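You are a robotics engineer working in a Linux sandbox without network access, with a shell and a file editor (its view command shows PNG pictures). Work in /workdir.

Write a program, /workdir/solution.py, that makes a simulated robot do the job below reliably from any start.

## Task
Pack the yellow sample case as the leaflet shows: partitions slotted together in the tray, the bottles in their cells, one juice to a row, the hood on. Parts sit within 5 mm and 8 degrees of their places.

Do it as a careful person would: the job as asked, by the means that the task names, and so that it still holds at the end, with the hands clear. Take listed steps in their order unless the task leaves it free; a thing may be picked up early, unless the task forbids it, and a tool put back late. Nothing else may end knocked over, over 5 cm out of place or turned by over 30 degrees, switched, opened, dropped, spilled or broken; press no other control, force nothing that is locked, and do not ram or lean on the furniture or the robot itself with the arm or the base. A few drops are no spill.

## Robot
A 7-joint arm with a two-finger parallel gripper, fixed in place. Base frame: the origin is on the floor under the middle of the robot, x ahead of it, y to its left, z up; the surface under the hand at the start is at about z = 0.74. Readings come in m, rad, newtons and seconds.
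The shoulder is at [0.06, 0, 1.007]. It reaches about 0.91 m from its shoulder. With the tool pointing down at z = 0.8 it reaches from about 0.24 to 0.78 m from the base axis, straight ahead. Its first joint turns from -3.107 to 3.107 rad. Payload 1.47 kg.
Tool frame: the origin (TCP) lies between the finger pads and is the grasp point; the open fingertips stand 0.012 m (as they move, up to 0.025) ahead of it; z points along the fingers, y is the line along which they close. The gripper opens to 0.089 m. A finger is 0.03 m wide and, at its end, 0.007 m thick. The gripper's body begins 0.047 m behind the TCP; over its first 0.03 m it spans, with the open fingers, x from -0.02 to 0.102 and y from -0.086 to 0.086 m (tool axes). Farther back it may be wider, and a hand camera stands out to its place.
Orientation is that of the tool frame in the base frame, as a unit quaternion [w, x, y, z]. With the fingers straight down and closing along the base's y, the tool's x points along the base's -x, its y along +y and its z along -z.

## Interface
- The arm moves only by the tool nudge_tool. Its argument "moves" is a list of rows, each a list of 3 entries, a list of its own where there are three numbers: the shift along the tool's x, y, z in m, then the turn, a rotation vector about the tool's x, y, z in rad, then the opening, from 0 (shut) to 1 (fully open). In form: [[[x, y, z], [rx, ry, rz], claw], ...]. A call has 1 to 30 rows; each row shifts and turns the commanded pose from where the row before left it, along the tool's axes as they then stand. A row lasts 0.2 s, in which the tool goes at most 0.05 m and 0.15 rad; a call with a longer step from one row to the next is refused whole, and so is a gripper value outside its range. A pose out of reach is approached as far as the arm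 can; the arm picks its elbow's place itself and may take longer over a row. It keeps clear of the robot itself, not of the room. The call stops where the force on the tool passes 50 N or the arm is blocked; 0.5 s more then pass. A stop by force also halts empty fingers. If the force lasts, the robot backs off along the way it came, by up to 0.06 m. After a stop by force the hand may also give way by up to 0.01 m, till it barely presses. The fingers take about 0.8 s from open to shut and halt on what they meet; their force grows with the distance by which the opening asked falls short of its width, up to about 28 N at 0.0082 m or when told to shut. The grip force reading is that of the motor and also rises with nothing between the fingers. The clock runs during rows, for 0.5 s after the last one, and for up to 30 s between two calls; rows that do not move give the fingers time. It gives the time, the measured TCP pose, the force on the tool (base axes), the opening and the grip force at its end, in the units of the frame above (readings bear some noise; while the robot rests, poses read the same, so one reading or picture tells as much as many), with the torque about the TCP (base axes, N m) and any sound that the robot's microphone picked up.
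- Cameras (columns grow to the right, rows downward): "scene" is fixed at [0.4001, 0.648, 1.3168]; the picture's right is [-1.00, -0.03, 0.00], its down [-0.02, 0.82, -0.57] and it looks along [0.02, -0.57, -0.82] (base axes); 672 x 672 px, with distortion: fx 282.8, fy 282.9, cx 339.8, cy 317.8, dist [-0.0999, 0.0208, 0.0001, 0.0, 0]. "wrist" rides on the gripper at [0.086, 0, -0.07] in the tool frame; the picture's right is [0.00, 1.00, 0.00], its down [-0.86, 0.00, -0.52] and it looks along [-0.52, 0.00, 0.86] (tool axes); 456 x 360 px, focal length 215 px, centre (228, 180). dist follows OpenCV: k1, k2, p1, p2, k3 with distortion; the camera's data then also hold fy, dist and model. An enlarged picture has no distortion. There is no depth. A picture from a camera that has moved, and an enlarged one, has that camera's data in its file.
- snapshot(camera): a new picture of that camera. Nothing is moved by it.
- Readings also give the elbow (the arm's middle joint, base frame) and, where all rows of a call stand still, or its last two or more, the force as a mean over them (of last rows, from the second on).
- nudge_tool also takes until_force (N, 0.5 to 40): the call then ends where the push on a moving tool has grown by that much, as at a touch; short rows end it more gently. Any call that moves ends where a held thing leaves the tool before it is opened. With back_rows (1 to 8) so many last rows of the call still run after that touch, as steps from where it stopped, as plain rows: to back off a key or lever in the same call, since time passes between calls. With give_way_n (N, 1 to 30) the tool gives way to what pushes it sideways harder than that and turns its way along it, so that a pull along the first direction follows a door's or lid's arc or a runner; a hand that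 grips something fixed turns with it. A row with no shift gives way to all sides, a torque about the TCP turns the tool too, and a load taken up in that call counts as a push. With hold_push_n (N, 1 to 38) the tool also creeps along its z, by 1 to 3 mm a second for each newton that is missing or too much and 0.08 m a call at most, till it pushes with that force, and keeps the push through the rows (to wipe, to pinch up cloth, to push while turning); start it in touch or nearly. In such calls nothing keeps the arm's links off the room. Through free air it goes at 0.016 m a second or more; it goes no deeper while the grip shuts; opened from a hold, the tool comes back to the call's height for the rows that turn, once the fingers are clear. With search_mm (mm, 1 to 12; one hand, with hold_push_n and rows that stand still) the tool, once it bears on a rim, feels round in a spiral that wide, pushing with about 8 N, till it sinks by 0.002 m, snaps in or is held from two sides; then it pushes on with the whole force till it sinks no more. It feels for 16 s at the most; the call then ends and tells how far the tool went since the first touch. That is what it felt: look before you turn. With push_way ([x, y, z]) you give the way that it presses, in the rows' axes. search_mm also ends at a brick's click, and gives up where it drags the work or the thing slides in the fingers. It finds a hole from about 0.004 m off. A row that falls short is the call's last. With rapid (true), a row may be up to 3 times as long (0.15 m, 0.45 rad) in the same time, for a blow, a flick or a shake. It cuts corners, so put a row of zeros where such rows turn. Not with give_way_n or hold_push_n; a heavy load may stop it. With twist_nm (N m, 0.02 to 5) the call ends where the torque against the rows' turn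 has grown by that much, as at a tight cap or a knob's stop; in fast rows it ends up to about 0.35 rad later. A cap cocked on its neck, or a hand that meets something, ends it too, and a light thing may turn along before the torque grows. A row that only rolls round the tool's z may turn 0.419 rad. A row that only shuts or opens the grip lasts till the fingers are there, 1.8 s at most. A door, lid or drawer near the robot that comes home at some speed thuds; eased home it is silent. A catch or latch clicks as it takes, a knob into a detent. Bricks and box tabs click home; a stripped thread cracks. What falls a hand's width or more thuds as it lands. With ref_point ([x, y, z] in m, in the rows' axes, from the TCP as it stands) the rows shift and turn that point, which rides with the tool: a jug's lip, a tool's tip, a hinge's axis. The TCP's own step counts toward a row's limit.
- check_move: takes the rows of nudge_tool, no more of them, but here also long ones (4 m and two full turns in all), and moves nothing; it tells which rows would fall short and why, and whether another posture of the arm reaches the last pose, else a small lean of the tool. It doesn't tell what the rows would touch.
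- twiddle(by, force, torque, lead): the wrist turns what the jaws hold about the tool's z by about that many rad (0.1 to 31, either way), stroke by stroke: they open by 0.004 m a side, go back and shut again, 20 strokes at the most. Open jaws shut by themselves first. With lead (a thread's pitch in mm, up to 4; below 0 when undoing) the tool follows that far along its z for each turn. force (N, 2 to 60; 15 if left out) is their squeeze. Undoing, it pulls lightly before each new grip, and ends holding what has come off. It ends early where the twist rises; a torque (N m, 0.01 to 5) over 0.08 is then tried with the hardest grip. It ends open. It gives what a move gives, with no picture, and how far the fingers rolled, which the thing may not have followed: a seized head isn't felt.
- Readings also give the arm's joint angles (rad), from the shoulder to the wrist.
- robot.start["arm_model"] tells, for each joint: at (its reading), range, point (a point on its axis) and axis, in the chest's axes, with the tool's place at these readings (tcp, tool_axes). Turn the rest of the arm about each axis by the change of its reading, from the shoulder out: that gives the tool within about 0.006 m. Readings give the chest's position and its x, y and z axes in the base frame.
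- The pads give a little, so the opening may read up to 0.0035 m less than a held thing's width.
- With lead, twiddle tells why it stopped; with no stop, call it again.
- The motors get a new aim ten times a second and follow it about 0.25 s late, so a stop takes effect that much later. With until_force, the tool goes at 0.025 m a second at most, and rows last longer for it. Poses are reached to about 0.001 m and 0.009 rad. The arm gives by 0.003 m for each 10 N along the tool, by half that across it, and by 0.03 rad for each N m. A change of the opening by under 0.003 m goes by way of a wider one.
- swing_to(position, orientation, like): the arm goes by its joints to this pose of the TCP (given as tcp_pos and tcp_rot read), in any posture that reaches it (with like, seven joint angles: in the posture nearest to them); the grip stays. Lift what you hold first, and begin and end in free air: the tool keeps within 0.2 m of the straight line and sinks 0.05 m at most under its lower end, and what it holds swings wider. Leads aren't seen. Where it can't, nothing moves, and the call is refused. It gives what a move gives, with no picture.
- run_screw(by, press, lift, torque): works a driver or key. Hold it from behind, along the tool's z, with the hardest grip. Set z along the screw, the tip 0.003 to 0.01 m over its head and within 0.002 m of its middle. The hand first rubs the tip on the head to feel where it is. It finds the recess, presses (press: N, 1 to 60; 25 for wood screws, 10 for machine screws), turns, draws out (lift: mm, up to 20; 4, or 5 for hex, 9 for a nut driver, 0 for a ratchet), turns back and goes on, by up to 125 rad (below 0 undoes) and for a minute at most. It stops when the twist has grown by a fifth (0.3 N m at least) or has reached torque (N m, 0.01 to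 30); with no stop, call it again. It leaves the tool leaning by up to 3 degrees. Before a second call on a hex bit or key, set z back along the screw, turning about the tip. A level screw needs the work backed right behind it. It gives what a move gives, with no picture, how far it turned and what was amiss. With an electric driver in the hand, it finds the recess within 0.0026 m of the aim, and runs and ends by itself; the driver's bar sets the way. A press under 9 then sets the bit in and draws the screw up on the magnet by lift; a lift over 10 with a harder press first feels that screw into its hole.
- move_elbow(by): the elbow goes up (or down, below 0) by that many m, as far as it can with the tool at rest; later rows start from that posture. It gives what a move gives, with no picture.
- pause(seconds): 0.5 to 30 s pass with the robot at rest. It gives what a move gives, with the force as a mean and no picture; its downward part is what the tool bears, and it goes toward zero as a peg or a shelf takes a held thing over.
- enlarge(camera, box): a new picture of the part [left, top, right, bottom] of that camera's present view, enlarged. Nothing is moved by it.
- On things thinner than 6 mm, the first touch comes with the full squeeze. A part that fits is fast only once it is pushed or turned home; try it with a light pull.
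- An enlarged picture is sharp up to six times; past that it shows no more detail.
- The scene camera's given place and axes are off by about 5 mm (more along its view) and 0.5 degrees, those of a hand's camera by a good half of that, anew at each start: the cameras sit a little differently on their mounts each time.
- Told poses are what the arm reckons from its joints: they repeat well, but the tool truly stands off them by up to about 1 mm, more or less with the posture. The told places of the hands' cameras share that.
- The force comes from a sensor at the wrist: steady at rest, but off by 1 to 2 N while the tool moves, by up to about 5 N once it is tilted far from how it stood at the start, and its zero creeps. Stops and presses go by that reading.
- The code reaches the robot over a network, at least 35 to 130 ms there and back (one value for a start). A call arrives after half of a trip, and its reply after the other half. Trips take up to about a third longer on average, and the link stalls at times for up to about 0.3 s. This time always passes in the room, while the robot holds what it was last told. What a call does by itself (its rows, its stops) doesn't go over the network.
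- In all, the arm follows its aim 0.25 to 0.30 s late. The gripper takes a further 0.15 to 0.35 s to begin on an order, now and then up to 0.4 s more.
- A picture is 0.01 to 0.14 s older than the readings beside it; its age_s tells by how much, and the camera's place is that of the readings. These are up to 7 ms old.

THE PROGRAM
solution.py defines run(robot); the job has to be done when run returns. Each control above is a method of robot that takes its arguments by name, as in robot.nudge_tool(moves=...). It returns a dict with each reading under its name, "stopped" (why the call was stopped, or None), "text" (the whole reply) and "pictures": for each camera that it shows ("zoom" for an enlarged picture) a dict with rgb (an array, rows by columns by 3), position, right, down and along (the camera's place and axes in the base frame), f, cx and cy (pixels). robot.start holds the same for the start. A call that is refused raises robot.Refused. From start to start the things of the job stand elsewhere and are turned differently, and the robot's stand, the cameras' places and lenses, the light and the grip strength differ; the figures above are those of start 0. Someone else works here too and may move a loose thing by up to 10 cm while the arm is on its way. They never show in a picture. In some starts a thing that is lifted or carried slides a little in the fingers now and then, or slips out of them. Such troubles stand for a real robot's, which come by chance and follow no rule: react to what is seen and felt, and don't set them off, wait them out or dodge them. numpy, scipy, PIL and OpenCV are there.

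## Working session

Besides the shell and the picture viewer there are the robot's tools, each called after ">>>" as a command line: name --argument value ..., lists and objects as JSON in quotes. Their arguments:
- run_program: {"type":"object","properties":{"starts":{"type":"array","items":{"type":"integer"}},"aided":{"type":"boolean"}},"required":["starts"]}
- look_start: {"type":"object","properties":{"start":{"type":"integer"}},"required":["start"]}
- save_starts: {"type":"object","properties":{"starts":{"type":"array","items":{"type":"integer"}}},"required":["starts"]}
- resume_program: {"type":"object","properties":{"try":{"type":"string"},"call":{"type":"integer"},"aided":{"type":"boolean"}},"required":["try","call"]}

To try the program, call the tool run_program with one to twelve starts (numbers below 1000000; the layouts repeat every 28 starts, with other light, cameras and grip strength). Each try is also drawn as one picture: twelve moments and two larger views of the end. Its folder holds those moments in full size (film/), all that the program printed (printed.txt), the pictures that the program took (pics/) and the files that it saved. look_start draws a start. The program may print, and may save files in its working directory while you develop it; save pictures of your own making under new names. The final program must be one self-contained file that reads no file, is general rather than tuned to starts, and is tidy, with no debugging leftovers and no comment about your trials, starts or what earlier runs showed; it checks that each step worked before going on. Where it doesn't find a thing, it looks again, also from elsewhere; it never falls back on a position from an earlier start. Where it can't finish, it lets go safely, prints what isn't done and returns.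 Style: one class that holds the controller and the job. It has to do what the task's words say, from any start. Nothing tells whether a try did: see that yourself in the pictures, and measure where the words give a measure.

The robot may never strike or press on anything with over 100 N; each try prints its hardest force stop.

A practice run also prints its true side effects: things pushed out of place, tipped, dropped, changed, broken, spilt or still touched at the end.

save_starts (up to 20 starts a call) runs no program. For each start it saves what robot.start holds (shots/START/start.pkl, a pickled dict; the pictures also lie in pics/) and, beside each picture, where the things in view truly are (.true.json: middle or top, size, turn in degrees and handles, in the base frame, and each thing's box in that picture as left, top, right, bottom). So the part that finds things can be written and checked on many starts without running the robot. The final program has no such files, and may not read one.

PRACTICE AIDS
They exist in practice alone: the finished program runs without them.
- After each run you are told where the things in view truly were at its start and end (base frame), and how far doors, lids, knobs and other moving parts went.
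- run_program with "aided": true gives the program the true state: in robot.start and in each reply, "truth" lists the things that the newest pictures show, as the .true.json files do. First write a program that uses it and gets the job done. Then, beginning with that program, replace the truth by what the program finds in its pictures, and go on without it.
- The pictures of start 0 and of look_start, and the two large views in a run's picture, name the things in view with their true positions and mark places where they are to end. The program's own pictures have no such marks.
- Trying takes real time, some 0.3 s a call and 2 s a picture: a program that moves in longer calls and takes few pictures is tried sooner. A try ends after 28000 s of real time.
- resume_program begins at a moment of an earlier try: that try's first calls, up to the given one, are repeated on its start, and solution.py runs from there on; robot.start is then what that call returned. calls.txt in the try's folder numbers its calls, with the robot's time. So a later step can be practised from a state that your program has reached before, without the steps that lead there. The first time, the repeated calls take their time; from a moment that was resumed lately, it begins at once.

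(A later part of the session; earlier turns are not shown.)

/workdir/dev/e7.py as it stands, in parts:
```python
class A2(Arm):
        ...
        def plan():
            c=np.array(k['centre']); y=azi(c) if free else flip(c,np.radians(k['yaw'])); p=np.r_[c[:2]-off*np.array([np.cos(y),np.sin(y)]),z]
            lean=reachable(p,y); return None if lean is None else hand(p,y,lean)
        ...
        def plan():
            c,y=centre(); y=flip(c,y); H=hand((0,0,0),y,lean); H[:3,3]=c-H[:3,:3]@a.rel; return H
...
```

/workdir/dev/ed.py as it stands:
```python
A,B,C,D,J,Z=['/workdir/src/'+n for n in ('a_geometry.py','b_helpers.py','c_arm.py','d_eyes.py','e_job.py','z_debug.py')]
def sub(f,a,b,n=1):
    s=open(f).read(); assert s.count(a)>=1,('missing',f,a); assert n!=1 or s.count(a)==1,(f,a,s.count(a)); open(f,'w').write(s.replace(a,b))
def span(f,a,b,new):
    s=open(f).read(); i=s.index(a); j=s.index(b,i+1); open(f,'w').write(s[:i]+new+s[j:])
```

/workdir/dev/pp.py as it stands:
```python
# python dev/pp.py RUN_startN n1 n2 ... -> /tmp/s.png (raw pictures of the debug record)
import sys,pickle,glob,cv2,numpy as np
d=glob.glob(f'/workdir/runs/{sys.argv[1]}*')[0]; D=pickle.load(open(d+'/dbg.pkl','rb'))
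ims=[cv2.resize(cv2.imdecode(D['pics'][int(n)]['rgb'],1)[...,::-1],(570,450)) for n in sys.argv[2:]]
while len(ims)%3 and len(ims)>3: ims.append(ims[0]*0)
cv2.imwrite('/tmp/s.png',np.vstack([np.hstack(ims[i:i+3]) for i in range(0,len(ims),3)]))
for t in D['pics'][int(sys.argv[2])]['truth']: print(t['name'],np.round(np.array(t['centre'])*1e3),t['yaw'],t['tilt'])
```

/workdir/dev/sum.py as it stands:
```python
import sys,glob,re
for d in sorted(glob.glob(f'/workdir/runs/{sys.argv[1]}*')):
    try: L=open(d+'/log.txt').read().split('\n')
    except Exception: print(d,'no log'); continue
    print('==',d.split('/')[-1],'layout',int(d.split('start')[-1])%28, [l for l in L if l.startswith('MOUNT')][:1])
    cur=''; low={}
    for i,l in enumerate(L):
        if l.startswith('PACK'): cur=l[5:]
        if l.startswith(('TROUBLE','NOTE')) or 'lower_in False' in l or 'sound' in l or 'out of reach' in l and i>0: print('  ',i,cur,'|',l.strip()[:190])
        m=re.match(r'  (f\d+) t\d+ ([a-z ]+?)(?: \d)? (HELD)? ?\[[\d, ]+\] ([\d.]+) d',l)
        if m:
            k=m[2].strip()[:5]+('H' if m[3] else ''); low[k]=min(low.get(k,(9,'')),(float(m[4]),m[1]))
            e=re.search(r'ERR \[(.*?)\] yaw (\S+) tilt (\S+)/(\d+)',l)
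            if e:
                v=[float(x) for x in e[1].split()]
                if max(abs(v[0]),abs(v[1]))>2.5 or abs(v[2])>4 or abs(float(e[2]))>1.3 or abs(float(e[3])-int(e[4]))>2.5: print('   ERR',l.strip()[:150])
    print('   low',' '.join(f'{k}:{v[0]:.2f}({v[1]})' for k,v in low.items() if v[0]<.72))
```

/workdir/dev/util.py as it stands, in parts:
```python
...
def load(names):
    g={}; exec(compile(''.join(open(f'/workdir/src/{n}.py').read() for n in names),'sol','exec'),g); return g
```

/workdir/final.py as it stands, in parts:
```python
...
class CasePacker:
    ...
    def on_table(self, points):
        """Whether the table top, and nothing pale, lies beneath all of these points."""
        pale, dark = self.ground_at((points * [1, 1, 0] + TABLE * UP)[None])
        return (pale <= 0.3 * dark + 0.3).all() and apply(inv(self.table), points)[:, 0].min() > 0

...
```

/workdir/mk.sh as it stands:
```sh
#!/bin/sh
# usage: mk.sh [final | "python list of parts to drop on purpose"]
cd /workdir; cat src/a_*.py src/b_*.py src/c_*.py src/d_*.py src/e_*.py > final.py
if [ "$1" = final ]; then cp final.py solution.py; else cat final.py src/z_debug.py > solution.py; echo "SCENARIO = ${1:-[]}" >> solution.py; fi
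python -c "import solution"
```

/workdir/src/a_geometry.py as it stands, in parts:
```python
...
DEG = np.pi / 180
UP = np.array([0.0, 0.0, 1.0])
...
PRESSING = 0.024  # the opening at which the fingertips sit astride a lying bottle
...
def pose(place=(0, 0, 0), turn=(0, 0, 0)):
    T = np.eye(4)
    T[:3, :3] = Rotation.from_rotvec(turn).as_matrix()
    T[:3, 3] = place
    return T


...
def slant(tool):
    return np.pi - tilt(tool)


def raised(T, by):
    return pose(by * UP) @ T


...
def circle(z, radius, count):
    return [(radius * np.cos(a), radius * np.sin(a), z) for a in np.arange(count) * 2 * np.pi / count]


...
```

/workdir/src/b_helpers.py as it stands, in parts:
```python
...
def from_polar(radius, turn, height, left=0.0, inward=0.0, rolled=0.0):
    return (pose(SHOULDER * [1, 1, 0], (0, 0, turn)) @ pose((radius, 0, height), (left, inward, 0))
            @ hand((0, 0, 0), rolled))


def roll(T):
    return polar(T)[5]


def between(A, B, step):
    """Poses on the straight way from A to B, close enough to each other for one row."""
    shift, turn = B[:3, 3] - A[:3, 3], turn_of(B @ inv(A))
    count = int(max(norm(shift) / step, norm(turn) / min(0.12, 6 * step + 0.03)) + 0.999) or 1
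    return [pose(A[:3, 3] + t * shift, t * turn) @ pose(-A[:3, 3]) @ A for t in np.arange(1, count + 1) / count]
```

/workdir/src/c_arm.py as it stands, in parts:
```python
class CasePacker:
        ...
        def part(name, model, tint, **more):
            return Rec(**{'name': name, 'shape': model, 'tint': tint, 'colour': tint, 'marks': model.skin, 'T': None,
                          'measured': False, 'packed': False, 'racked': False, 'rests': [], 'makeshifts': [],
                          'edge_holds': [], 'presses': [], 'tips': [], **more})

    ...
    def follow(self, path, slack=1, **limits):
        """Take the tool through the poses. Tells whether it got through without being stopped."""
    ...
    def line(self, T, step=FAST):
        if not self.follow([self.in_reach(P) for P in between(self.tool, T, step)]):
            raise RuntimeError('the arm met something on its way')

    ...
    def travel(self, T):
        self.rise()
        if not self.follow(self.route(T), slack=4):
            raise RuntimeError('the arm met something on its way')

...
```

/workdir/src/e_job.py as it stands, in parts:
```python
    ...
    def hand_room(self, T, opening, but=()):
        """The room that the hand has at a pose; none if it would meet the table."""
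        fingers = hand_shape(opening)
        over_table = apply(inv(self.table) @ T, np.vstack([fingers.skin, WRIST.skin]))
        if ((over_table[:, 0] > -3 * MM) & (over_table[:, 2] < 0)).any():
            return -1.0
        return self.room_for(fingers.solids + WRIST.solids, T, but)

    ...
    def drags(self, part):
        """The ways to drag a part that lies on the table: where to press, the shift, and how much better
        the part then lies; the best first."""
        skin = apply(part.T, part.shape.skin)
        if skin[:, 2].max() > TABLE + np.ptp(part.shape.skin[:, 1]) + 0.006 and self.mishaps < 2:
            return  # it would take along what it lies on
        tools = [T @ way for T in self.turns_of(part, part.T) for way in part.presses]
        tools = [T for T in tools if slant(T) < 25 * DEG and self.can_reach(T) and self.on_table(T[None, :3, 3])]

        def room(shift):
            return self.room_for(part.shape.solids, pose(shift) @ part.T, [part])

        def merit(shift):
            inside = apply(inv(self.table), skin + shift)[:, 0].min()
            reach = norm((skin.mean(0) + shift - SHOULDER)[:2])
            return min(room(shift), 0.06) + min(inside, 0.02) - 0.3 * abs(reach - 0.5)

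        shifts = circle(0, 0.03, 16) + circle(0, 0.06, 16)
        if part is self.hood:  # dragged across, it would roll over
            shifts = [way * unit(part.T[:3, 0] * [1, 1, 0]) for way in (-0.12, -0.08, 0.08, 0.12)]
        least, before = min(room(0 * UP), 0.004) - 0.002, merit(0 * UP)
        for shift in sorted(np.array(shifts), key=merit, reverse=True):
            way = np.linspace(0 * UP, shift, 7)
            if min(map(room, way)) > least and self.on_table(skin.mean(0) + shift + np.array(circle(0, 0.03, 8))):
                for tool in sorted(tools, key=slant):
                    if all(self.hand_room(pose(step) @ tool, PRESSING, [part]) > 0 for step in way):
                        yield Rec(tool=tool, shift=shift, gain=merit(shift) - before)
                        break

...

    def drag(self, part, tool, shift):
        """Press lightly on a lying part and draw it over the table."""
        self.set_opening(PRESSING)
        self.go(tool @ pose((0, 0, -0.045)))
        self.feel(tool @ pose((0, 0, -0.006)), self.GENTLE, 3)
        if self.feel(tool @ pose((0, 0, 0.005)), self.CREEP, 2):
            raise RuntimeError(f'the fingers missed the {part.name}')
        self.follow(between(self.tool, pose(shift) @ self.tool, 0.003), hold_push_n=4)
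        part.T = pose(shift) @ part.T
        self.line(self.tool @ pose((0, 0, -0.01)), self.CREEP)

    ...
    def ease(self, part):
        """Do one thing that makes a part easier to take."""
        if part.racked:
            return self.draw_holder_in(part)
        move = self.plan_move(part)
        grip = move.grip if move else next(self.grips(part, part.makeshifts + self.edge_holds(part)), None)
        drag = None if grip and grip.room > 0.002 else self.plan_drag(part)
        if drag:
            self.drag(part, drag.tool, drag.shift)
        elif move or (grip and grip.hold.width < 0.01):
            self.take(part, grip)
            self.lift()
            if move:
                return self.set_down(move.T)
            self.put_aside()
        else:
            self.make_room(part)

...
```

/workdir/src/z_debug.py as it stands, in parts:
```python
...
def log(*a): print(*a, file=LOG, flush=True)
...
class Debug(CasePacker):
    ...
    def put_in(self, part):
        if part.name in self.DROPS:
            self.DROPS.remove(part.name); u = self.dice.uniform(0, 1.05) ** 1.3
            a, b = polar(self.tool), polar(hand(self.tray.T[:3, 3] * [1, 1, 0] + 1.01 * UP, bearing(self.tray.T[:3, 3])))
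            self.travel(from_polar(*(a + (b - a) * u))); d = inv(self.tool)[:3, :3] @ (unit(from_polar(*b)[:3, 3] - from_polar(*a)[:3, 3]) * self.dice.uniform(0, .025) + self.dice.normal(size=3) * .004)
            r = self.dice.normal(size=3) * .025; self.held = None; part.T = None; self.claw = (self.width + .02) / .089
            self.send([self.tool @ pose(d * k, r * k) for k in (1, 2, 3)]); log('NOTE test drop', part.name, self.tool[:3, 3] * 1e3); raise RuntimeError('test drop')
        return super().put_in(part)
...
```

```bash
cd /workdir && export OMP_NUM_THREADS=1 && PYTHONPATH=dev python - <<'E'
from ed import *
sub(J,'''                for tool in sorted(tools, key=slant):
                    if all(self.hand_room(pose(step) @ tool, PRESSING, [part]) > 0 for step in way):
                        yield Rec(tool=tool, shift=shift, gain=merit(shift) - before)
''','''                for tool in sorted(tools, key=slant):
                    if all(self.hand_room(pose(creep * step) @ tool, PRESSING, [part]) > 0 for step in way):
                        yield Rec(tool=tool, pull=creep * shift, shift=shift, gain=merit(shift) - before)
''')
sub(J,'''        least, before = min(room(0 * UP)''','''        creep = 1.25 if part.tint == 'brown' else 1  # a partition lags behind the fingertips
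        least, before = min(room(0 * UP)''')
sub(J,"self.drag(part, drag.tool, drag.shift)","self.drag(part, drag)")
sub(J,'''    def drag(self, part, tool, shift):
        """Press lightly on a lying part and draw it over the table."""
''','''    def drag(self, part, plan):
        """Press lightly on a lying part and draw it over the table."""
        tool = plan.tool
''')
sub(J,'''        self.follow(between(self.tool, pose(shift) @ self.tool, 0.003), hold_push_n=4)
        part.T = pose(shift) @ part.T
''','''        self.follow(between(self.tool, pose(plan.pull) @ self.tool, 0.002), slack=4, hold_push_n=4)
        part.T = pose(plan.shift) @ part.T
''')
sub(Z,'''    def drag(self, part, tool, shift):
        log('NOTE drag', part.name, shift * 1e3, 'slant %.0f' % (slant(tool) / DEG)); super().drag(part, tool, shift)''','''    def drag(self, part, plan):
        log('NOTE drag', part.name, plan.shift * 1e3, 'slant %.0f' % (slant(plan.tool) / DEG)); super().drag(part, plan)''')
E
grep "f13 \|f19 " runs/046_start330/log.txt | cut -c1-100; sed -n 40,44p runs/046_start330/log.txt | cut -c1-200; python dev/pp.py 046_start330 $(grep "f13 " runs/046_start330/log.txt | head -1 | sed -E 's/.*\[([0-9]+), ([0-9]+), ([0-9]+)\].*/\1 \2 \3/')
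```

```text
  f13 t126 long partition  [18, 19, 20] 0.95 d [-2.1  6.6 79. ] [177.4   9.5   2.8] ERR [ 1.  -0.9  
  f19 t477 long partition  [58, 59, 60] 0.97 d [10.8 67.   3. ] [ 13.1   2.4 110.9] ERR [-0.2  0.5  
NOTE ease e8 long partition t244
NOTE drag long partition [ -0. -60.   0.] slant 13
   t263 ['stopped in row 7: the force on the tool changed by'] [117.3 667.2 787. ] [-0.2  0.   0.4]
TROUBLE t267 the arm fell short of a pose ['fetch', 'ease', 'ease', 'drag', 'drag', 'follow']
SURVEY e9 [34, 35, 36, 37, 38, 39] y88 y84 y94 b91 g61 g12 g59 g14 g56 g12 o79 o30 o76 o30 o73 o1 S58 table 398 45.3
shelf tray [207. 586. 765.] 53.0 0
long partition [116. 671. 760.] -88.0 84
short partition [ 10. 679. 786.] -58.0 0
short partition [ 48. 704. 786.] -58.0 5
orange juice bottle [382. 613. 796.] -128.0 0
orange juice bottle [178. 748. 796.] -68.0 0
orange juice bottle [447. 482. 796.] 133.0 0
apple juice bottle [277. 406. 796.] -166.0 0
apple juice bottle [363. 458. 796.] -61.0 0
apple juice bottle [401. 535. 796.] 171.0 0
case hood [563. 342. 805.] -81.0 0
partition holder [ 51. 705. 752.] -58.0 0
leaflet [467. 748. 873.] -48.0 0
```

View /tmp/s.png

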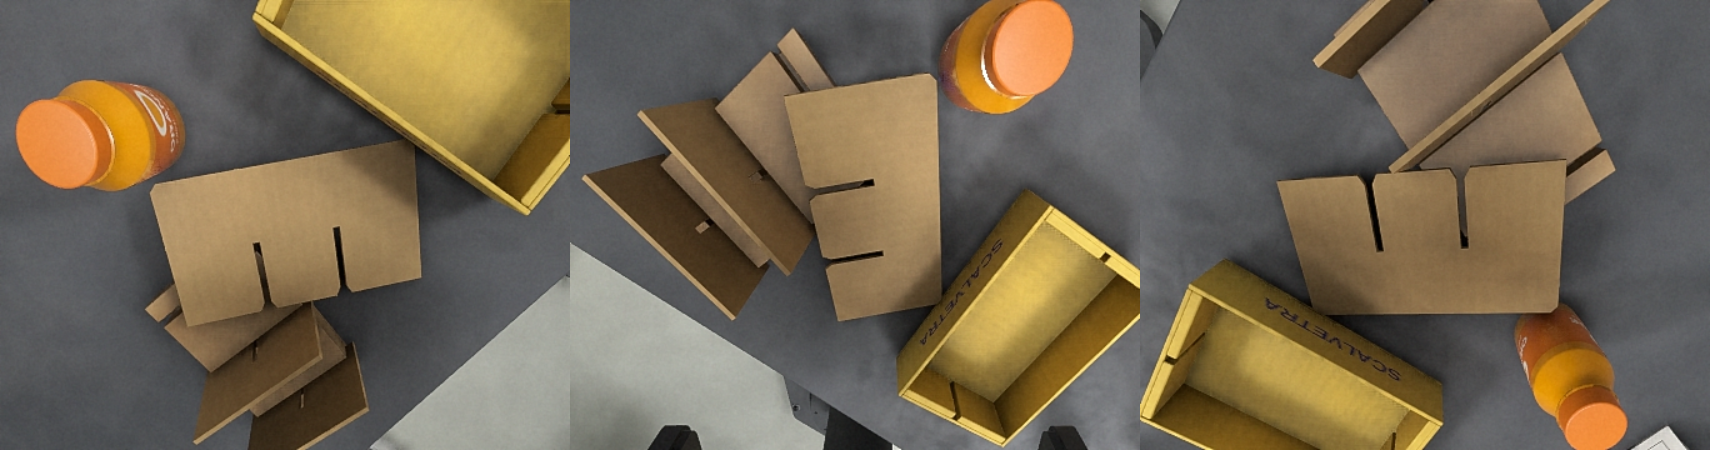

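```bash
cd /workdir && export OMP_NUM_THREADS=1 && PYTHONPATH=dev python - <<'E'
from ed import *
sub(J,"shifts = circle(0, 0.03, 16) + circle(0, 0.06, 16)","shifts = circle(0, 0.03, 16) + circle(0, 0.06, 24) + circle(0, 0.09, 24)")
sub(J,'''            if min(map(room, way)) > least and self.on_table(skin.mean(0) + shift + np.array(circle(0, 0.03, 8))):
''','''            if (room(shift) > 0.004 and min(map(room, way)) > least
                    and self.on_table(skin.mean(0) + shift + np.array(circle(0, 0.03, 8)))):
''')
sub(Z,'''            self.travel(from_polar(*(a + (b - a) * u))); d =''','''            if self.dice.uniform() < .35: self.line(raised(self.tool, -self.dice.uniform(0, .14)), self.GENTLE); b = a + [0, 0, 1, 0, 0, 0]
            else: self.travel(from_polar(*(a + (b - a) * u)))
            d =''')
E
./mk.sh "['long partition','short partition 2','!orange bottle 1']"
```

```text
(no output)
```

>>> run_program --starts '[330,338,340,341,345,346,347,348,349,350,351,352]' --aided true

```text
start 330: the program ran to its end; ended at 518 s after 347 calls; force stops 0; side effects: none; picture: runs/049_start330/film.png
truly, at the start (base frame, m): shelf tray middle [0.207, 0.586, 0.765], turned 53.0 degrees; long partition middle [0.093, 0.732, 0.786], turned -58.0 degrees; short partition middle [0.011, 0.68, 0.786], turned -58.0 degrees; short partition middle [0.052, 0.706, 0.786], turned -58.0 degrees; orange juice bottle middle [0.382, 0.613, 0.796], turned -128.0 degrees; orange juice bottle middle [0.178, 0.748, 0.796], turned -68.0 degrees; orange juice bottle middle [0.447, 0.482, 0.796], turned 133.0 degrees; apple juice bottle middle [0.277, 0.406, 0.796], turned -166.0 degrees; apple juice bottle middle [0.363, 0.458, 0.796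], turned -61.0 degrees; apple juice bottle middle [0.401, 0.535, 0.796], turned 171.0 degrees; case hood middle [0.563, 0.342, 0.805], turned -81.0 degrees
truly, at the end (base frame, m): shelf tray middle [0.207, 0.586, 0.765], turned 53.0 degrees; long partition middle [0.125, 0.654, 0.755], turned -124.0 degrees; short partition middle [0.011, 0.68, 0.786], turned -58.0 degrees; short partition middle [0.047, 0.704, 0.786], turned -58.0 degrees; orange juice bottle middle [0.382, 0.613, 0.796], turned -128.0 degrees; orange juice bottle middle [0.323, 0.253, 0.761], turned -46.0 degrees; orange juice bottle middle [0.447, 0.482, 0.796], turned 133.0 degrees; apple juice bottle middle [0.277, 0.406, 0.796], turned -166.0 degrees; apple juice bottle middle [0.363, 0.458, 0.796], turned -61.0 degrees; apple juice bottle middle [0.401, 0.535, 0.796], turned 171.0 degrees; case hood middle [0.563, 0.342, 0.805], turned -81.0 degrees
the holder stands the other way round; looking again
test drop; looking again
the orange bottle 3 slipped out of the fingers; looking again
there is no room to work in; looking again
there is no room to work in; looking again
the long partition is not where it seemed to be; looking again
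the long partition is not where it seemed to be; looking again
there is no room to work in; looking again
stop too many troubles

start 338: the program ran to its end; ended at 469 s after 320 calls; force stops 0; side effects: none; picture: runs/049_start338/film.png
truly, at the start (base frame, m): shelf tray middle [0.291, 0.499, 0.765], turned -42.0 degrees; long partition middle [0.129, 0.791, 0.786], turned -34.0 degrees; short partition middle [0.076, 0.711, 0.786], turned -34.0 degrees; short partition middle [0.102, 0.751, 0.786], turned -34.0 degrees; orange juice bottle middle [0.227, 0.621, 0.796], turned 168.0 degrees; orange juice bottle middle [0.247, 0.372, 0.796], turned 20.0 degrees; orange juice bottle middle [0.104, 0.603, 0.796], turned -86.0 degrees; apple juice bottle middle [0.375, 0.178, 0.796], turned 14.0 degrees; apple juice bottle middle [0.432, 0.454, 0.796], turned -95.0 degrees; apple juice bottle middle [0.373, 0.289, 0.796], turned 126.0 degrees; case hood middle [0.583, 0.287, 0.805], turned 121.0 degrees
truly, at the end (base frame, m): shelf tray middle [0.291, 0.499, 0.765], turned -42.0 degrees; long partition middle [0.291, 0.499, 0.783], turned -41.0 degrees; short partition middle [0.273, 0.515, 0.783], turned 48.0 degrees; short partition middle [0.309, 0.484, 0.783], turned -132.0 degrees; orange juice bottle middle [0.227, 0.621, 0.796], turned 168.0 degrees; orange juice bottle middle [0.247, 0.372, 0.796], turned 20.0 degrees; orange juice bottle middle [0.104, 0.603, 0.796], turned -85.0 degrees; apple juice bottle middle [0.375, 0.178, 0.796], turned 14.0 degrees; apple juice bottle middle [0.432, 0.454, 0.796], turned -95.0 degrees; apple juice bottle middle [0.373, 0.289, 0.796], turned 126.0 degrees; case hood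 middle [0.583, 0.287, 0.805], turned 121.0 degrees; leaflet middle [0.522, 0.685, 0.873], turned -51.0 degrees; partition holder middle [0.097, 0.746, 0.752], turned -34.0 degrees
test drop; looking again
test drop; looking again
stop

start 340: the program ran to its end; ended at 696 s after 463 calls; force stops 0; side effects: none; picture: runs/049_start340/film.png
truly, at the start (base frame, m): shelf tray middle [0.35, 0.48, 0.765], turned 46.0 degrees; long partition middle [0.043, 0.733, 0.786], turned -28.0 degrees; short partition middle [-0.002, 0.649, 0.786], turned -28.0 degrees; short partition middle [0.02, 0.691, 0.786], turned -28.0 degrees; orange juice bottle middle [0.169, 0.52, 0.796], turned 163.0 degrees; orange juice bottle middle [0.204, 0.589, 0.796], turned 37.0 degrees; orange juice bottle middle [0.201, 0.43, 0.796], turned 111.0 degrees; apple juice bottle middle [0.329, 0.259, 0.796], turned 67.0 degrees; apple juice bottle middle [0.267, 0.319, 0.796], turned -61.0 degrees; apple juice bottle middle [0.461, 0.306, 0.796], turned -68.0 degrees; case hood middle [0.466, 0.154, 0.805], turned -46.0 degrees; leaflet middle [0.476, 0.705, 0.873], turned -46.0 degrees
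truly, at the end (base frame, m): shelf tray middle [0.347, 0.476, 0.765], turned 45.0 degrees; long partition middle [0.347, 0.476, 0.783], turned -134.0 degrees; short partition middle [0.363, 0.493, 0.783], turned 135.0 degrees; short partition middle [0.33, 0.459, 0.783], turned -44.0 degrees; orange juice bottle middle [0.169, 0.52, 0.796], turned 163.0 degrees; orange juice bottle middle [0.638, 0.303, 0.796], turned 11.0 degrees; orange juice bottle middle [0.201, 0.43, 0.796], turned 111.0 degrees; apple juice bottle middle [0.329, 0.259, 0.796], turned 67.0 degrees; apple juice bottle middle [0.267, 0.319, 0.796], turned -61.0 degrees; apple juice bottle middle [0.461, 0.306, 0.796], turned -68.0 degrees; case hood middle [0.466, 0.154, 0.805], turned -46.0 degrees; leaflet middle [0.476, 0.705, 0.873], turned -46.0 degrees
test drop; looking again
test drop; looking again
the short partition 2 is not where it seemed to be; looking again
the short partition 2 slipped out of the fingers; looking again
the short partition 2 slipped out of the fingers; looking again
stop

start 341: the program ran to its end; ended at 883 s after 615 calls; force stops 0; side effects: none; picture: runs/049_start341/film.png
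truly, at the start (base frame, m): shelf tray middle [0.32, 0.519, 0.765], turned -39.0 degrees; long partition middle [0.081, 0.714, 0.786], turned -56.0 degrees; short partition middle [0.001, 0.661, 0.786], turned -56.0 degrees; short partition middle [0.041, 0.687, 0.786], turned -56.0 degrees; orange juice bottle middle [0.272, 0.655, 0.796], turned 144.0 degrees; orange juice bottle middle [0.118, 0.493, 0.796], turned -19.0 degrees; orange juice bottle middle [0.391, 0.393, 0.796], turned -39.0 degrees; apple juice bottle middle [0.298, 0.336, 0.796], turned 40.0 degrees; apple juice bottle middle [0.449, 0.432, 0.796], turned 159.0 degrees; apple juice bottle middle [0.51, 0.342, 0.796], turned 44.0 degrees; case hood middle [0.518, 0.154, 0.805], turned -166.0 degrees
truly, at the end (base frame, m): shelf tray middle [0.319, 0.518, 0.765], turned -39.0 degrees; long partition middle [0.32, 0.517, 0.783], turned -39.0 degrees; short partition middle [0.301, 0.533, 0.783], turned 51.0 degrees; short partition middle [0.338, 0.503, 0.783], turned -129.0 degrees; orange juice bottle middle [0.272, 0.655, 0.796], turned 144.0 degrees; orange juice bottle middle [0.118, 0.488, 0.796], turned -16.0 degrees; orange juice bottle middle [0.391, 0.393, 0.796], turned -39.0 degrees; apple juice bottle middle [0.298, 0.336, 0.796], turned 40.0 degrees; apple juice bottle middle [0.449, 0.432, 0.796], turned 159.0 degrees; case hood middle [0.518, 0.154, 0.805], turned -166.0 degrees; leaflet middle [0.424, 0.761, 0.873], turned -37.0 degrees; partition holder middle [0.039, 0.685, 0.752], turned -56.0 degrees
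test drop; looking again
test drop; looking again
the short partition 2 slipped out of the fingers; looking again
the short partition 2 slipped out of the fingers; looking again
stop

start 345: the program ran to its end; ended at 1054 s after 721 calls; force stops 0; side effects: none; picture: runs/049_start345/film.png
truly, at the start (base frame, m): shelf tray middle [0.205, 0.545, 0.765], turned 133.0 degrees; long partition middle [0.04, 0.661, 0.786], turned -33.0 degrees; short partition middle [-0.013, 0.581, 0.786], turned -33.0 degrees; short partition middle [0.014, 0.621, 0.786], turned -33.0 degrees; orange juice bottle middle [0.081, 0.724, 0.796], turned -8.0 degrees; orange juice bottle middle [-0.084, 0.758, 0.796], turned 170.0 degrees; orange juice bottle middle [0.15, 0.422, 0.796], turned -60.0 degrees; apple juice bottle middle [0.254, 0.363, 0.796], turned 67.0 degrees; apple juice bottle middle [0.246, 0.644, 0.796], turned -26.0 degrees; apple juice bottle middle [0.398, 0.459, 0.796], turned -175.0 degrees; case hood middle [0.552, 0.273, 0.805], turned 103.0 degrees; partition holder middle [0.013, 0.619, 0.752], turned -33.0 degrees
truly, at the end (base frame, m): shelf tray middle [0.206, 0.543, 0.765], turned 134.0 degrees; long partition middle [0.207, 0.543, 0.783], turned 134.0 degrees; short partition middle [0.191, 0.559, 0.783], turned 44.0 degrees; short partition middle [0.223, 0.526, 0.783], turned -136.0 degrees; orange juice bottle middle [0.081, 0.724, 0.796], turned -8.0 degrees; orange juice bottle middle [-0.084, 0.758, 0.796], turned 170.0 degrees; orange juice bottle middle [0.15, 0.422, 0.796], turned -60.0 degrees; apple juice bottle middle [0.254, 0.363, 0.796], turned 67.0 degrees; apple juice bottle middle [0.246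, 0.644, 0.796], turned -26.0 degrees; apple juice bottle middle [0.398, 0.459, 0.796], turned -175.0 degrees; case hood middle [0.552, 0.273, 0.805], turned 103.0 degrees; partition holder middle [0.012, 0.619, 0.752], turned -34.0 degrees; leaflet middle [0.44, 0.762, 0.873], turned -41.0 degrees
truly, parts that move: pump button slides from 0 (shut) to 4 (open) mm: -0 at the start, -0 to -0 on the way, -0 at the end
test drop; looking again
test drop; looking again
the short partition 2 does not go in; looking again
the short partition 2 slipped out of the fingers; looking again
stop

start 346: the program ran to its end; ended at 882 s after 552 calls; force stops 0; side effects: none; picture: runs/049_start346/film.png
truly, at the start (base frame, m): shelf tray middle [0.571, 0.242, 0.765], turned 179.0 degrees; long partition middle [0.541, 0.457, 0.786], turned -112.0 degrees; short partition middle [0.452, 0.492, 0.786], turned -112.0 degrees; short partition middle [0.497, 0.475, 0.786], turned -112.0 degrees; orange juice bottle middle [0.512, 0.341, 0.796], turned -29.0 degrees; orange juice bottle middle [0.354, 0.441, 0.796], turned -56.0 degrees; orange juice bottle middle [0.418, 0.276, 0.796], turned 124.0 degrees; apple juice bottle middle [0.628, 0.048, 0.796], turned 157.0 degrees; apple juice bottle middle [0.403, 0.088, 0.796], turned 140.0 degrees; apple juice bottle middle [0.408, 0.167, 0.796], turned -17.0 degrees; case hood middle [0.478, -0.222, 0.805], turned -105.0 degrees; partition holder middle [0.495, 0.475, 0.752], turned -112.0 degrees
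truly, at the end (base frame, m): shelf tray middle [0.582, 0.29, 0.765], turned 179.0 degrees; long partition middle [0.589, 0.284, 0.769], turned 179.0 degrees; short partition middle [0.453, 0.492, 0.786], turned -112.0 degrees; short partition middle [0.497, 0.474, 0.786], turned -112.0 degrees; orange juice bottle middle [0.524, 0.125, 0.796], turned -97.0 degrees; orange juice bottle middle [0.699, -0.17, 0.796], turned -127.0 degrees; orange juice bottle middle [0.524, -0.03, 0.796], turned 82.0 degrees; apple juice bottle middle [0.628, 0.048, 0.796], turned 157.0 degrees; apple juice bottle middle [0.403, 0.088, 0.796], turned 140.0 degrees; apple juice bottle middle [0.408, 0.167, 0.796], turned -17.0 degrees; case hood middle [0.478, -0.222, 0.805], turned -105.0 degrees
test drop; looking again
the fingers missed the long partition; looking again
the fingers missed the long partition; looking again
the fingers missed the long partition; looking again
the fingers missed the long partition; looking again
the fingers missed the long partition; looking again
the long partition slipped out of the fingers; looking again
the long partition slipped out of the fingers; looking again
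stop too many troubles

start 347: the program ran to its end; ended at 2472 s after 1392 calls; force stops 0; side effects: none; picture: runs/049_start347/film.png
truly, at the start (base frame, m): shelf tray middle [0.305, 0.449, 0.765], turned 69.0 degrees; long partition middle [0.139, 0.669, 0.786], turned -18.0 degrees; short partition middle [0.109, 0.578, 0.786], turned -18.0 degrees; short partition middle [0.124, 0.623, 0.786], turned -18.0 degrees; orange juice bottle middle [0.035, 0.743, 0.796], turned -154.0 degrees; orange juice bottle middle [0.294, 0.647, 0.796], turned -43.0 degrees; orange juice bottle middle [0.389, 0.594, 0.796], turned 56.0 degrees; apple juice bottle middle [0.384, 0.23, 0.796], turned -89.0 degrees; apple juice bottle middle [0.236, 0.576, 0.796], turned -170.0 degrees; apple juice bottle middle [0.441, 0.527, 0.796], turned -132.0 degrees; case hood middle [0.56, 0.324, 0.805], turned 38.0 degrees
truly, at the end (base frame, m): shelf tray middle [0.305, 0.449, 0.765], turned 69.0 degrees; long partition middle [0.131, 0.732, 0.741], turned -3.0 degrees; short partition middle [0.108, 0.576, 0.786], turned -18.0 degrees; short partition middle [0.124, 0.623, 0.786], turned -18.0 degrees; orange juice bottle middle [0.58, 0.087, 0.796], turned 99.0 degrees; orange juice bottle middle [0.702, 0.16, 0.796], turned -121.0 degrees; orange juice bottle middle [0.389, 0.594, 0.796], turned 56.0 degrees; apple juice bottle middle [0.384, 0.23, 0.796], turned -89.0 degrees; apple juice bottle middle [0.281, 0.628, 0.796], turned 97.0 degrees; apple juice bottle middle [0.441, 0.527, 0.796], turned -132.0 degrees; case hood middle [0.56, 0.324, 0.805], turned 38.0 degrees
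truly, parts that move: pump button slides from 0 (shut) to 4 (open) mm: -0 at the start, -0 to -0 on the way, -0 at the end
test drop; looking again
the long partition cannot be taken; looking again
the long partition cannot be taken; looking again
the long partition cannot be taken; looking again
the long partition cannot be taken; looking again
the fingers missed the long partition; looking again
the fingers missed the long partition; looking again
the fingers missed the long partition; looking again
stop too many troubles

start 348: the program ran to its end; ended at 618 s after 438 calls; force stops 0; side effects: none; picture: runs/049_start348/film.png
truly, at the start (base frame, m): shelf tray middle [0.348, 0.407, 0.765], turned -46.0 degrees; long partition middle [0.122, 0.652, 0.786], turned -45.0 degrees; short partition middle [0.054, 0.584, 0.786], turned -45.0 degrees; short partition middle [0.088, 0.618, 0.786], turned -45.0 degrees; orange juice bottle middle [0.192, 0.373, 0.796], turned -173.0 degrees; orange juice bottle middle [0.022, 0.531, 0.796], turned -30.0 degrees; orange juice bottle middle [0.187, 0.711, 0.796], turned 84.0 degrees; apple juice bottle middle [0.451, 0.269, 0.796], turned 108.0 degrees; apple juice bottle middle [0.277, 0.302, 0.796], turned -178.0 degrees; apple juice bottle middle [0.149, 0.471, 0.796], turned -70.0 degrees; case hood middle [0.542, 0.155, 0.805], turned -86.0 degrees; partition holder middle [0.087, 0.617, 0.752], turned -45.0 degrees
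truly, at the end (base frame, m): shelf tray middle [0.345, 0.405, 0.765], turned -44.0 degrees; long partition middle [0.345, 0.405, 0.783], turned -44.0 degrees; short partition middle [0.387, 0.517, 0.746], turned -165.0 degrees; short partition middle [0.328, 0.421, 0.783], turned -134.0 degrees; orange juice bottle middle [0.192, 0.373, 0.796], turned -173.0 degrees; orange juice bottle middle [0.022, 0.531, 0.796], turned -30.0 degrees; orange juice bottle middle [0.187, 0.711, 0.796], turned 84.0 degrees; apple juice bottle middle [0.451, 0.269, 0.796], turned 108.0 degrees; apple juice bottle middle [0.277, 0.302, 0.796], turned -178.0 degrees; apple juice bottle middle [0.149, 0.471, 0.796], turned -70.0 degrees; case hood middle [0.542, 0.155, 0.805], turned -86.0 degrees
test drop; looking again
the long partition or the tray was not found; looking again
test drop; looking again
there is no room to work in; looking again
there is no room to work in; looking again
there is no room to work in; looking again
there is no room to work in; looking again
there is no room to work in; looking again
stop too many troubles

start 349: the program ran to its end; ended at 2634 s after 1480 calls; force stops 0; side effects: none; picture: runs/049_start349/film.png
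truly, at the start (base frame, m): shelf tray middle [0.372, 0.543, 0.765], turned -35.0 degrees; long partition middle [0.242, 0.765, 0.786], turned -23.0 degrees; short partition middle [0.205, 0.677, 0.786], turned -23.0 degrees; short partition middle [0.224, 0.721, 0.786], turned -23.0 degrees; orange juice bottle middle [0.359, 0.342, 0.796], turned 24.0 degrees; orange juice bottle middle [0.282, 0.479, 0.796], turned -167.0 degrees; orange juice bottle middle [0.079, 0.655, 0.796], turned -109.0 degrees; apple juice bottle middle [0.522, 0.32, 0.796], turned 126.0 degrees; apple juice bottle middle [0.584, 0.468, 0.796], turned -138.0 degrees; apple juice bottle middle [0.495, 0.592, 0.796], turned 43.0 degrees; case hood middle [0.692, 0.207, 0.805], turned -98.0 degrees
truly, at the end (base frame, m): shelf tray middle [0.372, 0.543, 0.765], turned -35.0 degrees; long partition middle [0.211, 0.691, 0.765], turned -23.0 degrees; short partition middle [0.178, 0.61, 0.786], turned -23.0 degrees; short partition middle [0.196, 0.654, 0.786], turned -23.0 degrees; orange juice bottle middle [0.359, 0.342, 0.796], turned 24.0 degrees; orange juice bottle middle [0.282, 0.479, 0.796], turned -167.0 degrees; orange juice bottle middle [0.067, 0.664, 0.796], turned 162.0 degrees; apple juice bottle middle [0.522, 0.32, 0.796], turned 126.0 degrees; apple juice bottle middle [0.584, 0.468, 0.796], turned -138.0 degrees; apple juice bottle middle [0.495, 0.592, 0.796], turned 43.0 degrees; case hood middle [0.692, 0.207, 0.805], turned -98.0 degrees
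test drop; looking again
the arm fell short of a pose; looking again
the arm fell short of a pose; looking again
the fingers missed the long partition; looking again
the long partition cannot be taken; looking again
the long partition cannot be taken; looking again
the long partition cannot be taken; looking again
there is no room to work in; looking again
the long partition cannot be taken; looking again
stop too many troubles

start 350: the program ran to its end; ended at 429 s after 336 calls; force stops 0; side effects: jc cross0 on the floor; picture: runs/049_start350/film.png
truly, at the start (base frame, m): shelf tray middle [0.467, 0.131, 0.765], turned 9.0 degrees; long partition middle [0.471, 0.406, 0.786], turned -109.0 degrees; short partition middle [0.38, 0.438, 0.786], turned -109.0 degrees; short partition middle [0.425, 0.422, 0.786], turned -109.0 degrees; orange juice bottle middle [0.618, 0.035, 0.796], turned -170.0 degrees; orange juice bottle middle [0.501, 0.291, 0.796], turned -77.0 degrees; orange juice bottle middle [0.348, 0.236, 0.796], turned -79.0 degrees; apple juice bottle middle [0.368, -0.118, 0.796], turned -116.0 degrees; apple juice bottle middle [0.361, 0.029, 0.796], turned -82.0 degrees; apple juice bottle middle [0.629, 0.308, 0.796], turned 44.0 degrees; case hood middle [0.519, -0.096, 0.805], turned -98.0 degrees; leaflet middle [0.794, 0.166, 0.873], turned -94.0 degrees
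truly, at the end (base frame, m): shelf tray middle [0.468, 0.131, 0.765], turned 9.0 degrees; long partition middle [0.468, 0.131, 0.783], turned -171.0 degrees; short partition middle [0.461, 0.164, 0.001], turned 119.0 degrees; short partition middle [0.445, 0.127, 0.783], turned -81.0 degrees; orange juice bottle middle [0.618, 0.035, 0.796], turned -170.0 degrees; orange juice bottle middle [0.501, 0.291, 0.796], turned -77.0 degrees; orange juice bottle middle [0.348, 0.236, 0.796], turned -79.0 degrees; apple juice bottle middle [0.368, -0.118, 0.796], turned -116.0 degrees; apple juice bottle middle [0.361, 0.029, 0.796], turned -82.0 degrees; apple juice bottle middle [0.629, 0.308, 0.796], turned 44.0 degrees; case hood middle [0.519, -0.096, 0.805], turned -98.0 degrees
test drop; looking again
test drop; looking again
the short partition 2 or the tray was not found; looking again
the short partition 2 or the tray was not found; looking again
the short partition 2 or the tray was not found; looking again
the short partition 2 or the tray was not found; looking again
the short partition 2 or the tray was not found; looking again
the short partition 2 or the tray was not found; looking again
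stop too many troubles

start 351: the program ran to its end; ended at 861 s after 594 calls; force stops 0; side effects: jc cross0 on the floor; picture: runs/049_start351/film.png
truly, at the start (base frame, m): shelf tray middle [0.348, 0.612, 0.765], turned 151.0 degrees; long partition middle [0.105, 0.696, 0.786], turned -62.0 degrees; short partition middle [0.02, 0.65, 0.786], turned -62.0 degrees; short partition middle [0.063, 0.673, 0.786], turned -62.0 degrees; orange juice bottle middle [0.261, 0.487, 0.796], turned 145.0 degrees; orange juice bottle middle [0.247, 0.774, 0.796], turned 147.0 degrees; orange juice bottle middle [0.18, 0.58, 0.796], turned -172.0 degrees; apple juice bottle middle [0.356, 0.367, 0.796], turned -130.0 degrees; apple juice bottle middle [0.312, 0.441, 0.796], turned -70.0 degrees; apple juice bottle middle [0.162, 0.486, 0.796], turned -162.0 degrees; case hood middle [0.549, 0.347, 0.805], turned -131.0 degrees
truly, at the end (base frame, m): shelf tray middle [0.348, 0.612, 0.765], turned 151.0 degrees; long partition middle [0.347, 0.612, 0.783], turned -29.0 degrees; short partition middle [-0.078, 0.495, 0.001], turned -46.0 degrees; short partition middle [0.369, 0.601, 0.783], turned -119.0 degrees; orange juice bottle middle [0.261, 0.487, 0.796], turned 145.0 degrees; orange juice bottle middle [0.247, 0.774, 0.796], turned 147.0 degrees; orange juice bottle middle [0.18, 0.58, 0.796], turned -172.0 degrees; apple juice bottle middle [0.356, 0.367, 0.796], turned -130.0 degrees; apple juice bottle middle [0.312, 0.441, 0.796], turned -70.0 degrees; apple juice bottle middle [0.171, 0.48, 0.796], turned -172.0 degrees; case hood middle [0.549, 0.347, 0.805], turned -131.0 degrees
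truly, parts that move: pump button slides from 0 (shut) to 4 (open) mm: -0 at the start, -0 to -0 on the way, -0 at the end
test drop; looking again
test drop; looking again
the short partition 2 or the tray was not found; looking again
the short partition 2 is not where it seemed to be; looking again
the short partition 2 is not where it seemed to be; looking again
the short partition 2 or the tray was not found; looking again
the short partition 2 or the tray was not found; looking again
the fingers missed the short partition 2; looking again
stop too many troubles

start 352: the program ran to its end; ended at 601 s after 384 calls; force stops 0; side effects: none; picture: runs/049_start352/film.png
truly, at the start (base frame, m): shelf tray middle [0.342, 0.495, 0.765], turned -91.0 degrees; long partition middle [0.111, 0.723, 0.786], turned -27.0 degrees; short partition middle [0.068, 0.637, 0.786], turned -27.0 degrees; short partition middle [0.089, 0.68, 0.786], turned -27.0 degrees; orange juice bottle middle [0.308, 0.738, 0.796], turned -113.0 degrees; orange juice bottle middle [0.153, 0.538, 0.796], turned -126.0 degrees; orange juice bottle middle [0.423, 0.61, 0.796], turned 104.0 degrees; apple juice bottle middle [0.42, 0.297, 0.796], turned 171.0 degrees; apple juice bottle middle [0.483, 0.368, 0.796], turned 56.0 degrees; apple juice bottle middle [0.521, 0.531, 0.796], turned 0.0 degrees; case hood middle [0.641, 0.317, 0.805], turned -29.0 degrees; partition holder middle [0.089, 0.679, 0.752], turned -27.0 degrees
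truly, at the end (base frame, m): shelf tray middle [0.342, 0.495, 0.765], turned -91.0 degrees; long partition middle [0.342, 0.494, 0.783], turned -91.0 degrees; short partition middle [0.342, 0.518, 0.783], turned -1.0 degrees; short partition middle [0.341, 0.471, 0.783], turned 179.0 degrees; orange juice bottle middle [0.308, 0.738, 0.796], turned -113.0 degrees; orange juice bottle middle [0.153, 0.538, 0.796], turned -126.0 degrees; orange juice bottle middle [0.423, 0.61, 0.796], turned 104.0 degrees; apple juice bottle middle [0.42, 0.297, 0.796], turned 171.0 degrees; apple juice bottle middle [0.483, 0.368, 0.796], turned 56.0 degrees; partition holder middle [0.088, 0.677, 0.752], turned -27.0 degrees; leaflet middle [0.53, 0.763, 0.873], turned -51.0 degrees
test drop; looking again
test drop; looking again
stop
```

```bash
cd /workdir && cat > dev/last.py <<'E'
# python dev/last.py RUN start:k ... -> the middle view of the k-th stray look of each
import sys,pickle,glob,cv2,numpy as np
ims=[]
for a in sys.argv[2:]:
    s,k=a.split(':'); d=glob.glob(f'/workdir/runs/{sys.argv[1]}_start{s}')[0]; D=pickle.load(open(d+'/dbg.pkl','rb'))
    e=[e for e in D['events'] if e['kind']=='stray'][int(k)]
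    im=cv2.resize(cv2.imdecode(D['pics'][e['pic']+1]['rgb'],1)[...,::-1],(456,360)); cv2.putText(im,a,(5,20),0,.7,(255,255,255),2); ims.append(im)
while len(ims)%3: ims.append(ims[0]*0)
cv2.imwrite('/tmp/s.png',np.vstack([np.hstack(ims[i:i+3]) for i in range(0,len(ims),3)]))
E
python dev/last.py 049 330:0 346:0 346:-1 347:0 347:-1 348:-1 349:0 349:-1 351:-1
cat > dev/story.sh <<'E'
python dev/sum.py $1 | grep -v "^   ERR\|^   low" | sed -E 's/ERR \[.*//; s/^ +[0-9]+ [a-z 0-9]+ t[0-9]+ \| //; s/NOTE +//; s/partition/p/g; s/ roll.* w / w /; s/ z [0-9.]+ .*//; s/\[.(fetch|put_in).*//; s/ +/ /g' | grep -v "^ease" | tr '\n' '|' | cut -c1-${2:-1500}; echo
E
for s in 346 347 348 349 350 351; do sh dev/story.sh 049_start$s 1700; echo; done
```

```text
== 049_start346 layout 10 ['MOUNT [-1.4 -0.8 2.2] [ 2.6 -2.5 0.4]']|test drop long p [ 594.6 219.1 1008.2]|TROUBLE t76 test drop |stray e2 long p [576, 230, 792] t90 h176 |grasp long p slant 65 w 24.8 F 0.1|TROUBLE t149 the fingers missed the long p |stray e4 long p [584, 255, 770] t91 h-4 |set_down orange bottle 2 [ 699.5 -169.8 740. ] tilt 0 slant 0|stray e6 long p [584, 255, 771] t91 h-4 |set_down orange bottle 1 [524.5 110.2 740. ] tilt 0 slant 0|stray e8 long p [584, 255, 771] t91 h-4 |set_down orange bottle 3 [524.5 -29.8 740. ] tilt 0 slant 3|stray e10 long p [584, 255, 771] t91 h-4 |grasp long p slant 18 w 88.9 F 0.0|TROUBLE t398 the fingers missed the long p |stray e13 long p [584, 259, 771] t90 h177 |grasp long p slant 18 w 88.9 F 0.1|TROUBLE t473 the fingers missed the long p |stray e16 long p [584, 264, 770] t90 h178 |grasp long p slant 20 w 88.9 F 0.1|TROUBLE t548 the fingers missed the long p |stray e19 long p [585, 269, 771] t92 h-1 |grasp long p slant 18 w 88.9 F 0.0|TROUBLE t622 the fingers missed the long p |stray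 e22 long p [585, 273, 771] t88 h-180 |set_down orange bottle 2 [523.9 125. 740. ] tilt 0 slant 3|stray e24 long p [585, 273, 771] t88 h1 |grasp long p slant 18 w 80.8 F 7.9|TROUBLE t777 the long p slipped out of the fingers |stray e27 long p [587, 278, 771] t90 h-1 |grasp long p slant 19 w 81.5 F 10.3|TROUBLE t856 the long p slipped out of the fingers |


== 049_start347 layout 11 ['MOUNT [ 1.2 -1. -0.4] [ 2.4 -3.1 -2. ]']|test drop long p [127.1 680.2 937.6]|TROUBLE t74 test drop |stray e2 long p [132, 732, 742] t89 h-3 |set_down orange bottle 3 [ -7.3 665.9 740. ] tilt 0 slant 9|stray e4 long p [132, 732, 742] t88 h177 |set_down orange bottle 3 [ -7.3 665.9 740. ] tilt 0 slant 0|stray e6 long p [132, 732, 742] t89 h-3 |set_down orange bottle 3 [ -7.3 665.9 740. ] tilt 0 slant 0|stray e8 long p [132, 732, 742] t89 h-3 |set_down orange bottle 3 [ -7.3 665.9 740. ] tilt 0 slant 0|stray e10 long p [131, 732, 742] t89 h-3 |set_down orange bottle 3 [ -7.3 665.9 740. ] tilt 0 slant 0|stray e12 long p [132, 732, 742] t89 h-3 |set_down orange bottle 3 [ -7.3 665.9 740. ] tilt 0 slant 0|stray e14 long p [132, 732, 742] t88 h-3 |set_down orange bottle 3 [ -7.3 665.9 740. ] tilt 0 slant 0|stray e16 long p [132, 732, 742] t90 h-3 |set_down orange bottle 3 [ -7.3 665.9 740. ] tilt 0 slant 0|TROUBLE t565 the long p cannot be taken |stray e19 long p [132, 732, 742] t89 h-3 |set_down orange bottle 3 [579.3 85.9 740. ] tilt 0 slant 0|stray e21 long p [131, 732, 742] t89 h177 |set_down orange bottle 1 [702.6 160.8 740. ] tilt 0 slant 3|stray e23 long p [132, 732, 742] t90 h177 |set_down apple bottle 2 [279.5 628.9 740. ] tilt 0 slant 0|stray e25 long p [132, 732, 742] t89 h177 |set_down apple bottle 2 [279.5 628.9 740. ] tilt 0 slant 0|stray e27 long p [132, 732, 742] t89 h177 |set_down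 apple bottle 2 [279.5 628.9 740. ] tilt 0 slant 0|stray e29 long p [132, 732, 742] t89 h177 |set_down apple bottle 2 [279.5 628.9 740. ] tilt 0 slant 0|stray e31 long p [132, 732, 742] t89 h177 |set_down apple bottle 2 [279.5 628.9 740. ] tilt 0 slant 0|str


== 049_start348 layout 12 ['MOUNT [-2. 0.4 -2.4] [ 3.6 -0.8 0.4]']|test drop long p [108.6 660.7 946.5]|TROUBLE t74 test drop |TROUBLE t98 the long p or the tray was not found |stray e3 long p [118, 657, 785] t2 h-45 |test drop short p 2 [339.1 430.4 998.2]|TROUBLE t272 test drop |stray e5 short p 2 [396, 513, 751] t93 h-168 |TROUBLE t320 there is no room to work in |stray e8 short p 2 [396, 513, 752] t93 h-168 |drag short p 2 [-77.9 45. 0. ] slant 9|stray e10 short p 2 [387, 516, 747] t90 h-165 |TROUBLE t428 there is no room to work in |stray e13 short p 2 [387, 516, 747] t90 h15 |TROUBLE t481 there is no room to work in |stray e16 short p 2 [387, 517, 746] t90 h-165 |TROUBLE t533 there is no room to work in |stray e19 short p 2 [387, 517, 747] t90 h-165 |TROUBLE t588 there is no room to work in |


== 049_start349 layout 13 ['MOUNT [ 1.8 -1. -2.5] [-5.8 -3.3 -2.7]']|test drop long p [ 203.5 682.9 1000.7]|TROUBLE t125 test drop |stray e3 long p [209, 686, 766] t89 h-23 |TROUBLE t194 the arm fell short of a pose |stray e6 long p [209, 687, 766] t89 h-23 |grasp long p slant 0 w 88.8 F 0.0|TROUBLE t274 the fingers missed the long p |stray e9 long p [212, 692, 766] t89 h157 |set_down orange bottle 3 [ 76.4 654.7 740. ] tilt 0 slant 3|stray e11 long p [212, 692, 766] t89 h-23 |set_down orange bottle 3 [ 76.4 654.7 740. ] tilt 0 slant 3|stray e13 long p [212, 692, 766] t89 h-23 |set_down orange bottle 3 [ 76.4 654.7 740. ] tilt 0 slant 0|stray e15 long p [211, 692, 766] t90 h157 |set_down orange bottle 3 [ 76.4 654.7 740.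 ] tilt 0 slant 3|stray e17 long p [211, 692, 766] t89 h157 |set_down orange bottle 3 [ 76.4 654.7 740. ] tilt 0 slant 3|stray e19 long p [211, 692, 766] t90 h157 |set_down orange bottle 3 [ 76.4 654.7 740. ] tilt 0 slant 0|stray e21 long p [211, 692, 766] t90 h157 |set_down orange bottle 3 [ 76.4 654.7 740. ] tilt 0 slant 3|stray e23 long p [211, 692, 767] t89 h157 |set_down orange bottle 3 [ 76.4 654.7 740. ] tilt 0 slant 3|TROUBLE t788 the long p cannot be taken |stray e26 long p [212, 692, 766] t89 h157 |set_down orange bottle 3 [ 79.2 652.4 740. ] tilt 0 slant 0|stray e28 long p [212, 692, 766] t90 h157 |set_down orange bottle 3 [ 79.2 652.4 740. ] tilt 0 slant 0|stray e30 long p [211, 692, 766] t90 h157 |set_down orange bottle 3 [ 79.2 652.4 740. ] tilt 0 slant 0|stray e32 long p [211, 692, 766] t90 h157 |set_down orange bottle 3 [ 79.2 652.4 740. ] tilt 0 slant 0|stray e34 long p [211, 692, 766] t90 h-23 |set_down orange bottle 3 [ 79.2 652.4 740. ]


== 049_start350 layout 14 ['MOUNT [0.1 0.1 1.9] [ 1.9 -1.6 -1.4]']|test drop long p [ 465.9 333.1 1002.5]|TROUBLE t79 test drop |stray e2 long p [449, 322, 776] t62 h-143 |grasp long p slant 45 w 3.5 F 22.4|test drop short p 2 [ 367.4 406.7 1044.6]|TROUBLE t258 test drop |TROUBLE t282 the short p 2 or the tray was not found |TROUBLE t306 the short p 2 or the tray was not found |TROUBLE t330 the short p 2 or the tray was not found |TROUBLE t354 the short p 2 or the tray was not found |TROUBLE t379 the short p 2 or the tray was not found |TROUBLE t404 the short p 2 or the tray was not found |


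== 049_start351 layout 15 ['MOUNT [ 3.4 -2.4 -6.8] [-5. -4.2 -3.8]']|test drop long p [ 131.5 671.8 1024.5]|TROUBLE t80 test drop |stray e2 long p [106, 676, 767] t89 h118 |grasp long p slant 0 w 79.9 F 4.3|set_down long p [-98.4 730.5 741.5] tilt 90 slant 0|stray e4 long p [-127, 702, 742] t90 h136 |grasp long p slant 65 w 3.3 F 25.4|test drop short p 2 [ 8. 612.3 1029.3]|TROUBLE t326 test drop |TROUBLE t350 the short p 2 or the tray was not found |stray e7 short p 2 [408, 785, 790] t108 h144 |TROUBLE t408 the short p 2 is not where it seemed to be |stray e9 short p 2 [403, 780, 801] t78 h43 |TROUBLE t477 the short p 2 is not where it seemed to be |TROUBLE t509 the short p 2 or the tray was not found |TROUBLE t534 the short p 2 or the tray was not found |stray e13 short p 2 [61, 671, 757] t79 h-150 |grasp short p 2 slant 11 w 82.5 F 16.4|set_down short p 2 [ 77.2 557.4 741.5] tilt 90 slant 0|stray e15 short p 2 [51, 530, 763] t89 h135 |drag short p 2 [58. 15.5 0. ] slant 0|stray e17 short p 2 [123, 548, 764] t88 h133 |drag short p 2 [-30. 0. 0.] slant 0|stray e19 short p 2 [86, 547, 764] t90 h133 |grasp short p 2 slant 0 w 79.9 F 6.6|set_down short p 2 [519.4 115.7 741.5] tilt 90 slant 0|stray e21 short p 2 [491, 88, 764] t90 h-45 |grasp short p 2 slant 66 w 24.8 F 0.0|TROUBLE t832 the fingers missed the short p 2 |
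```

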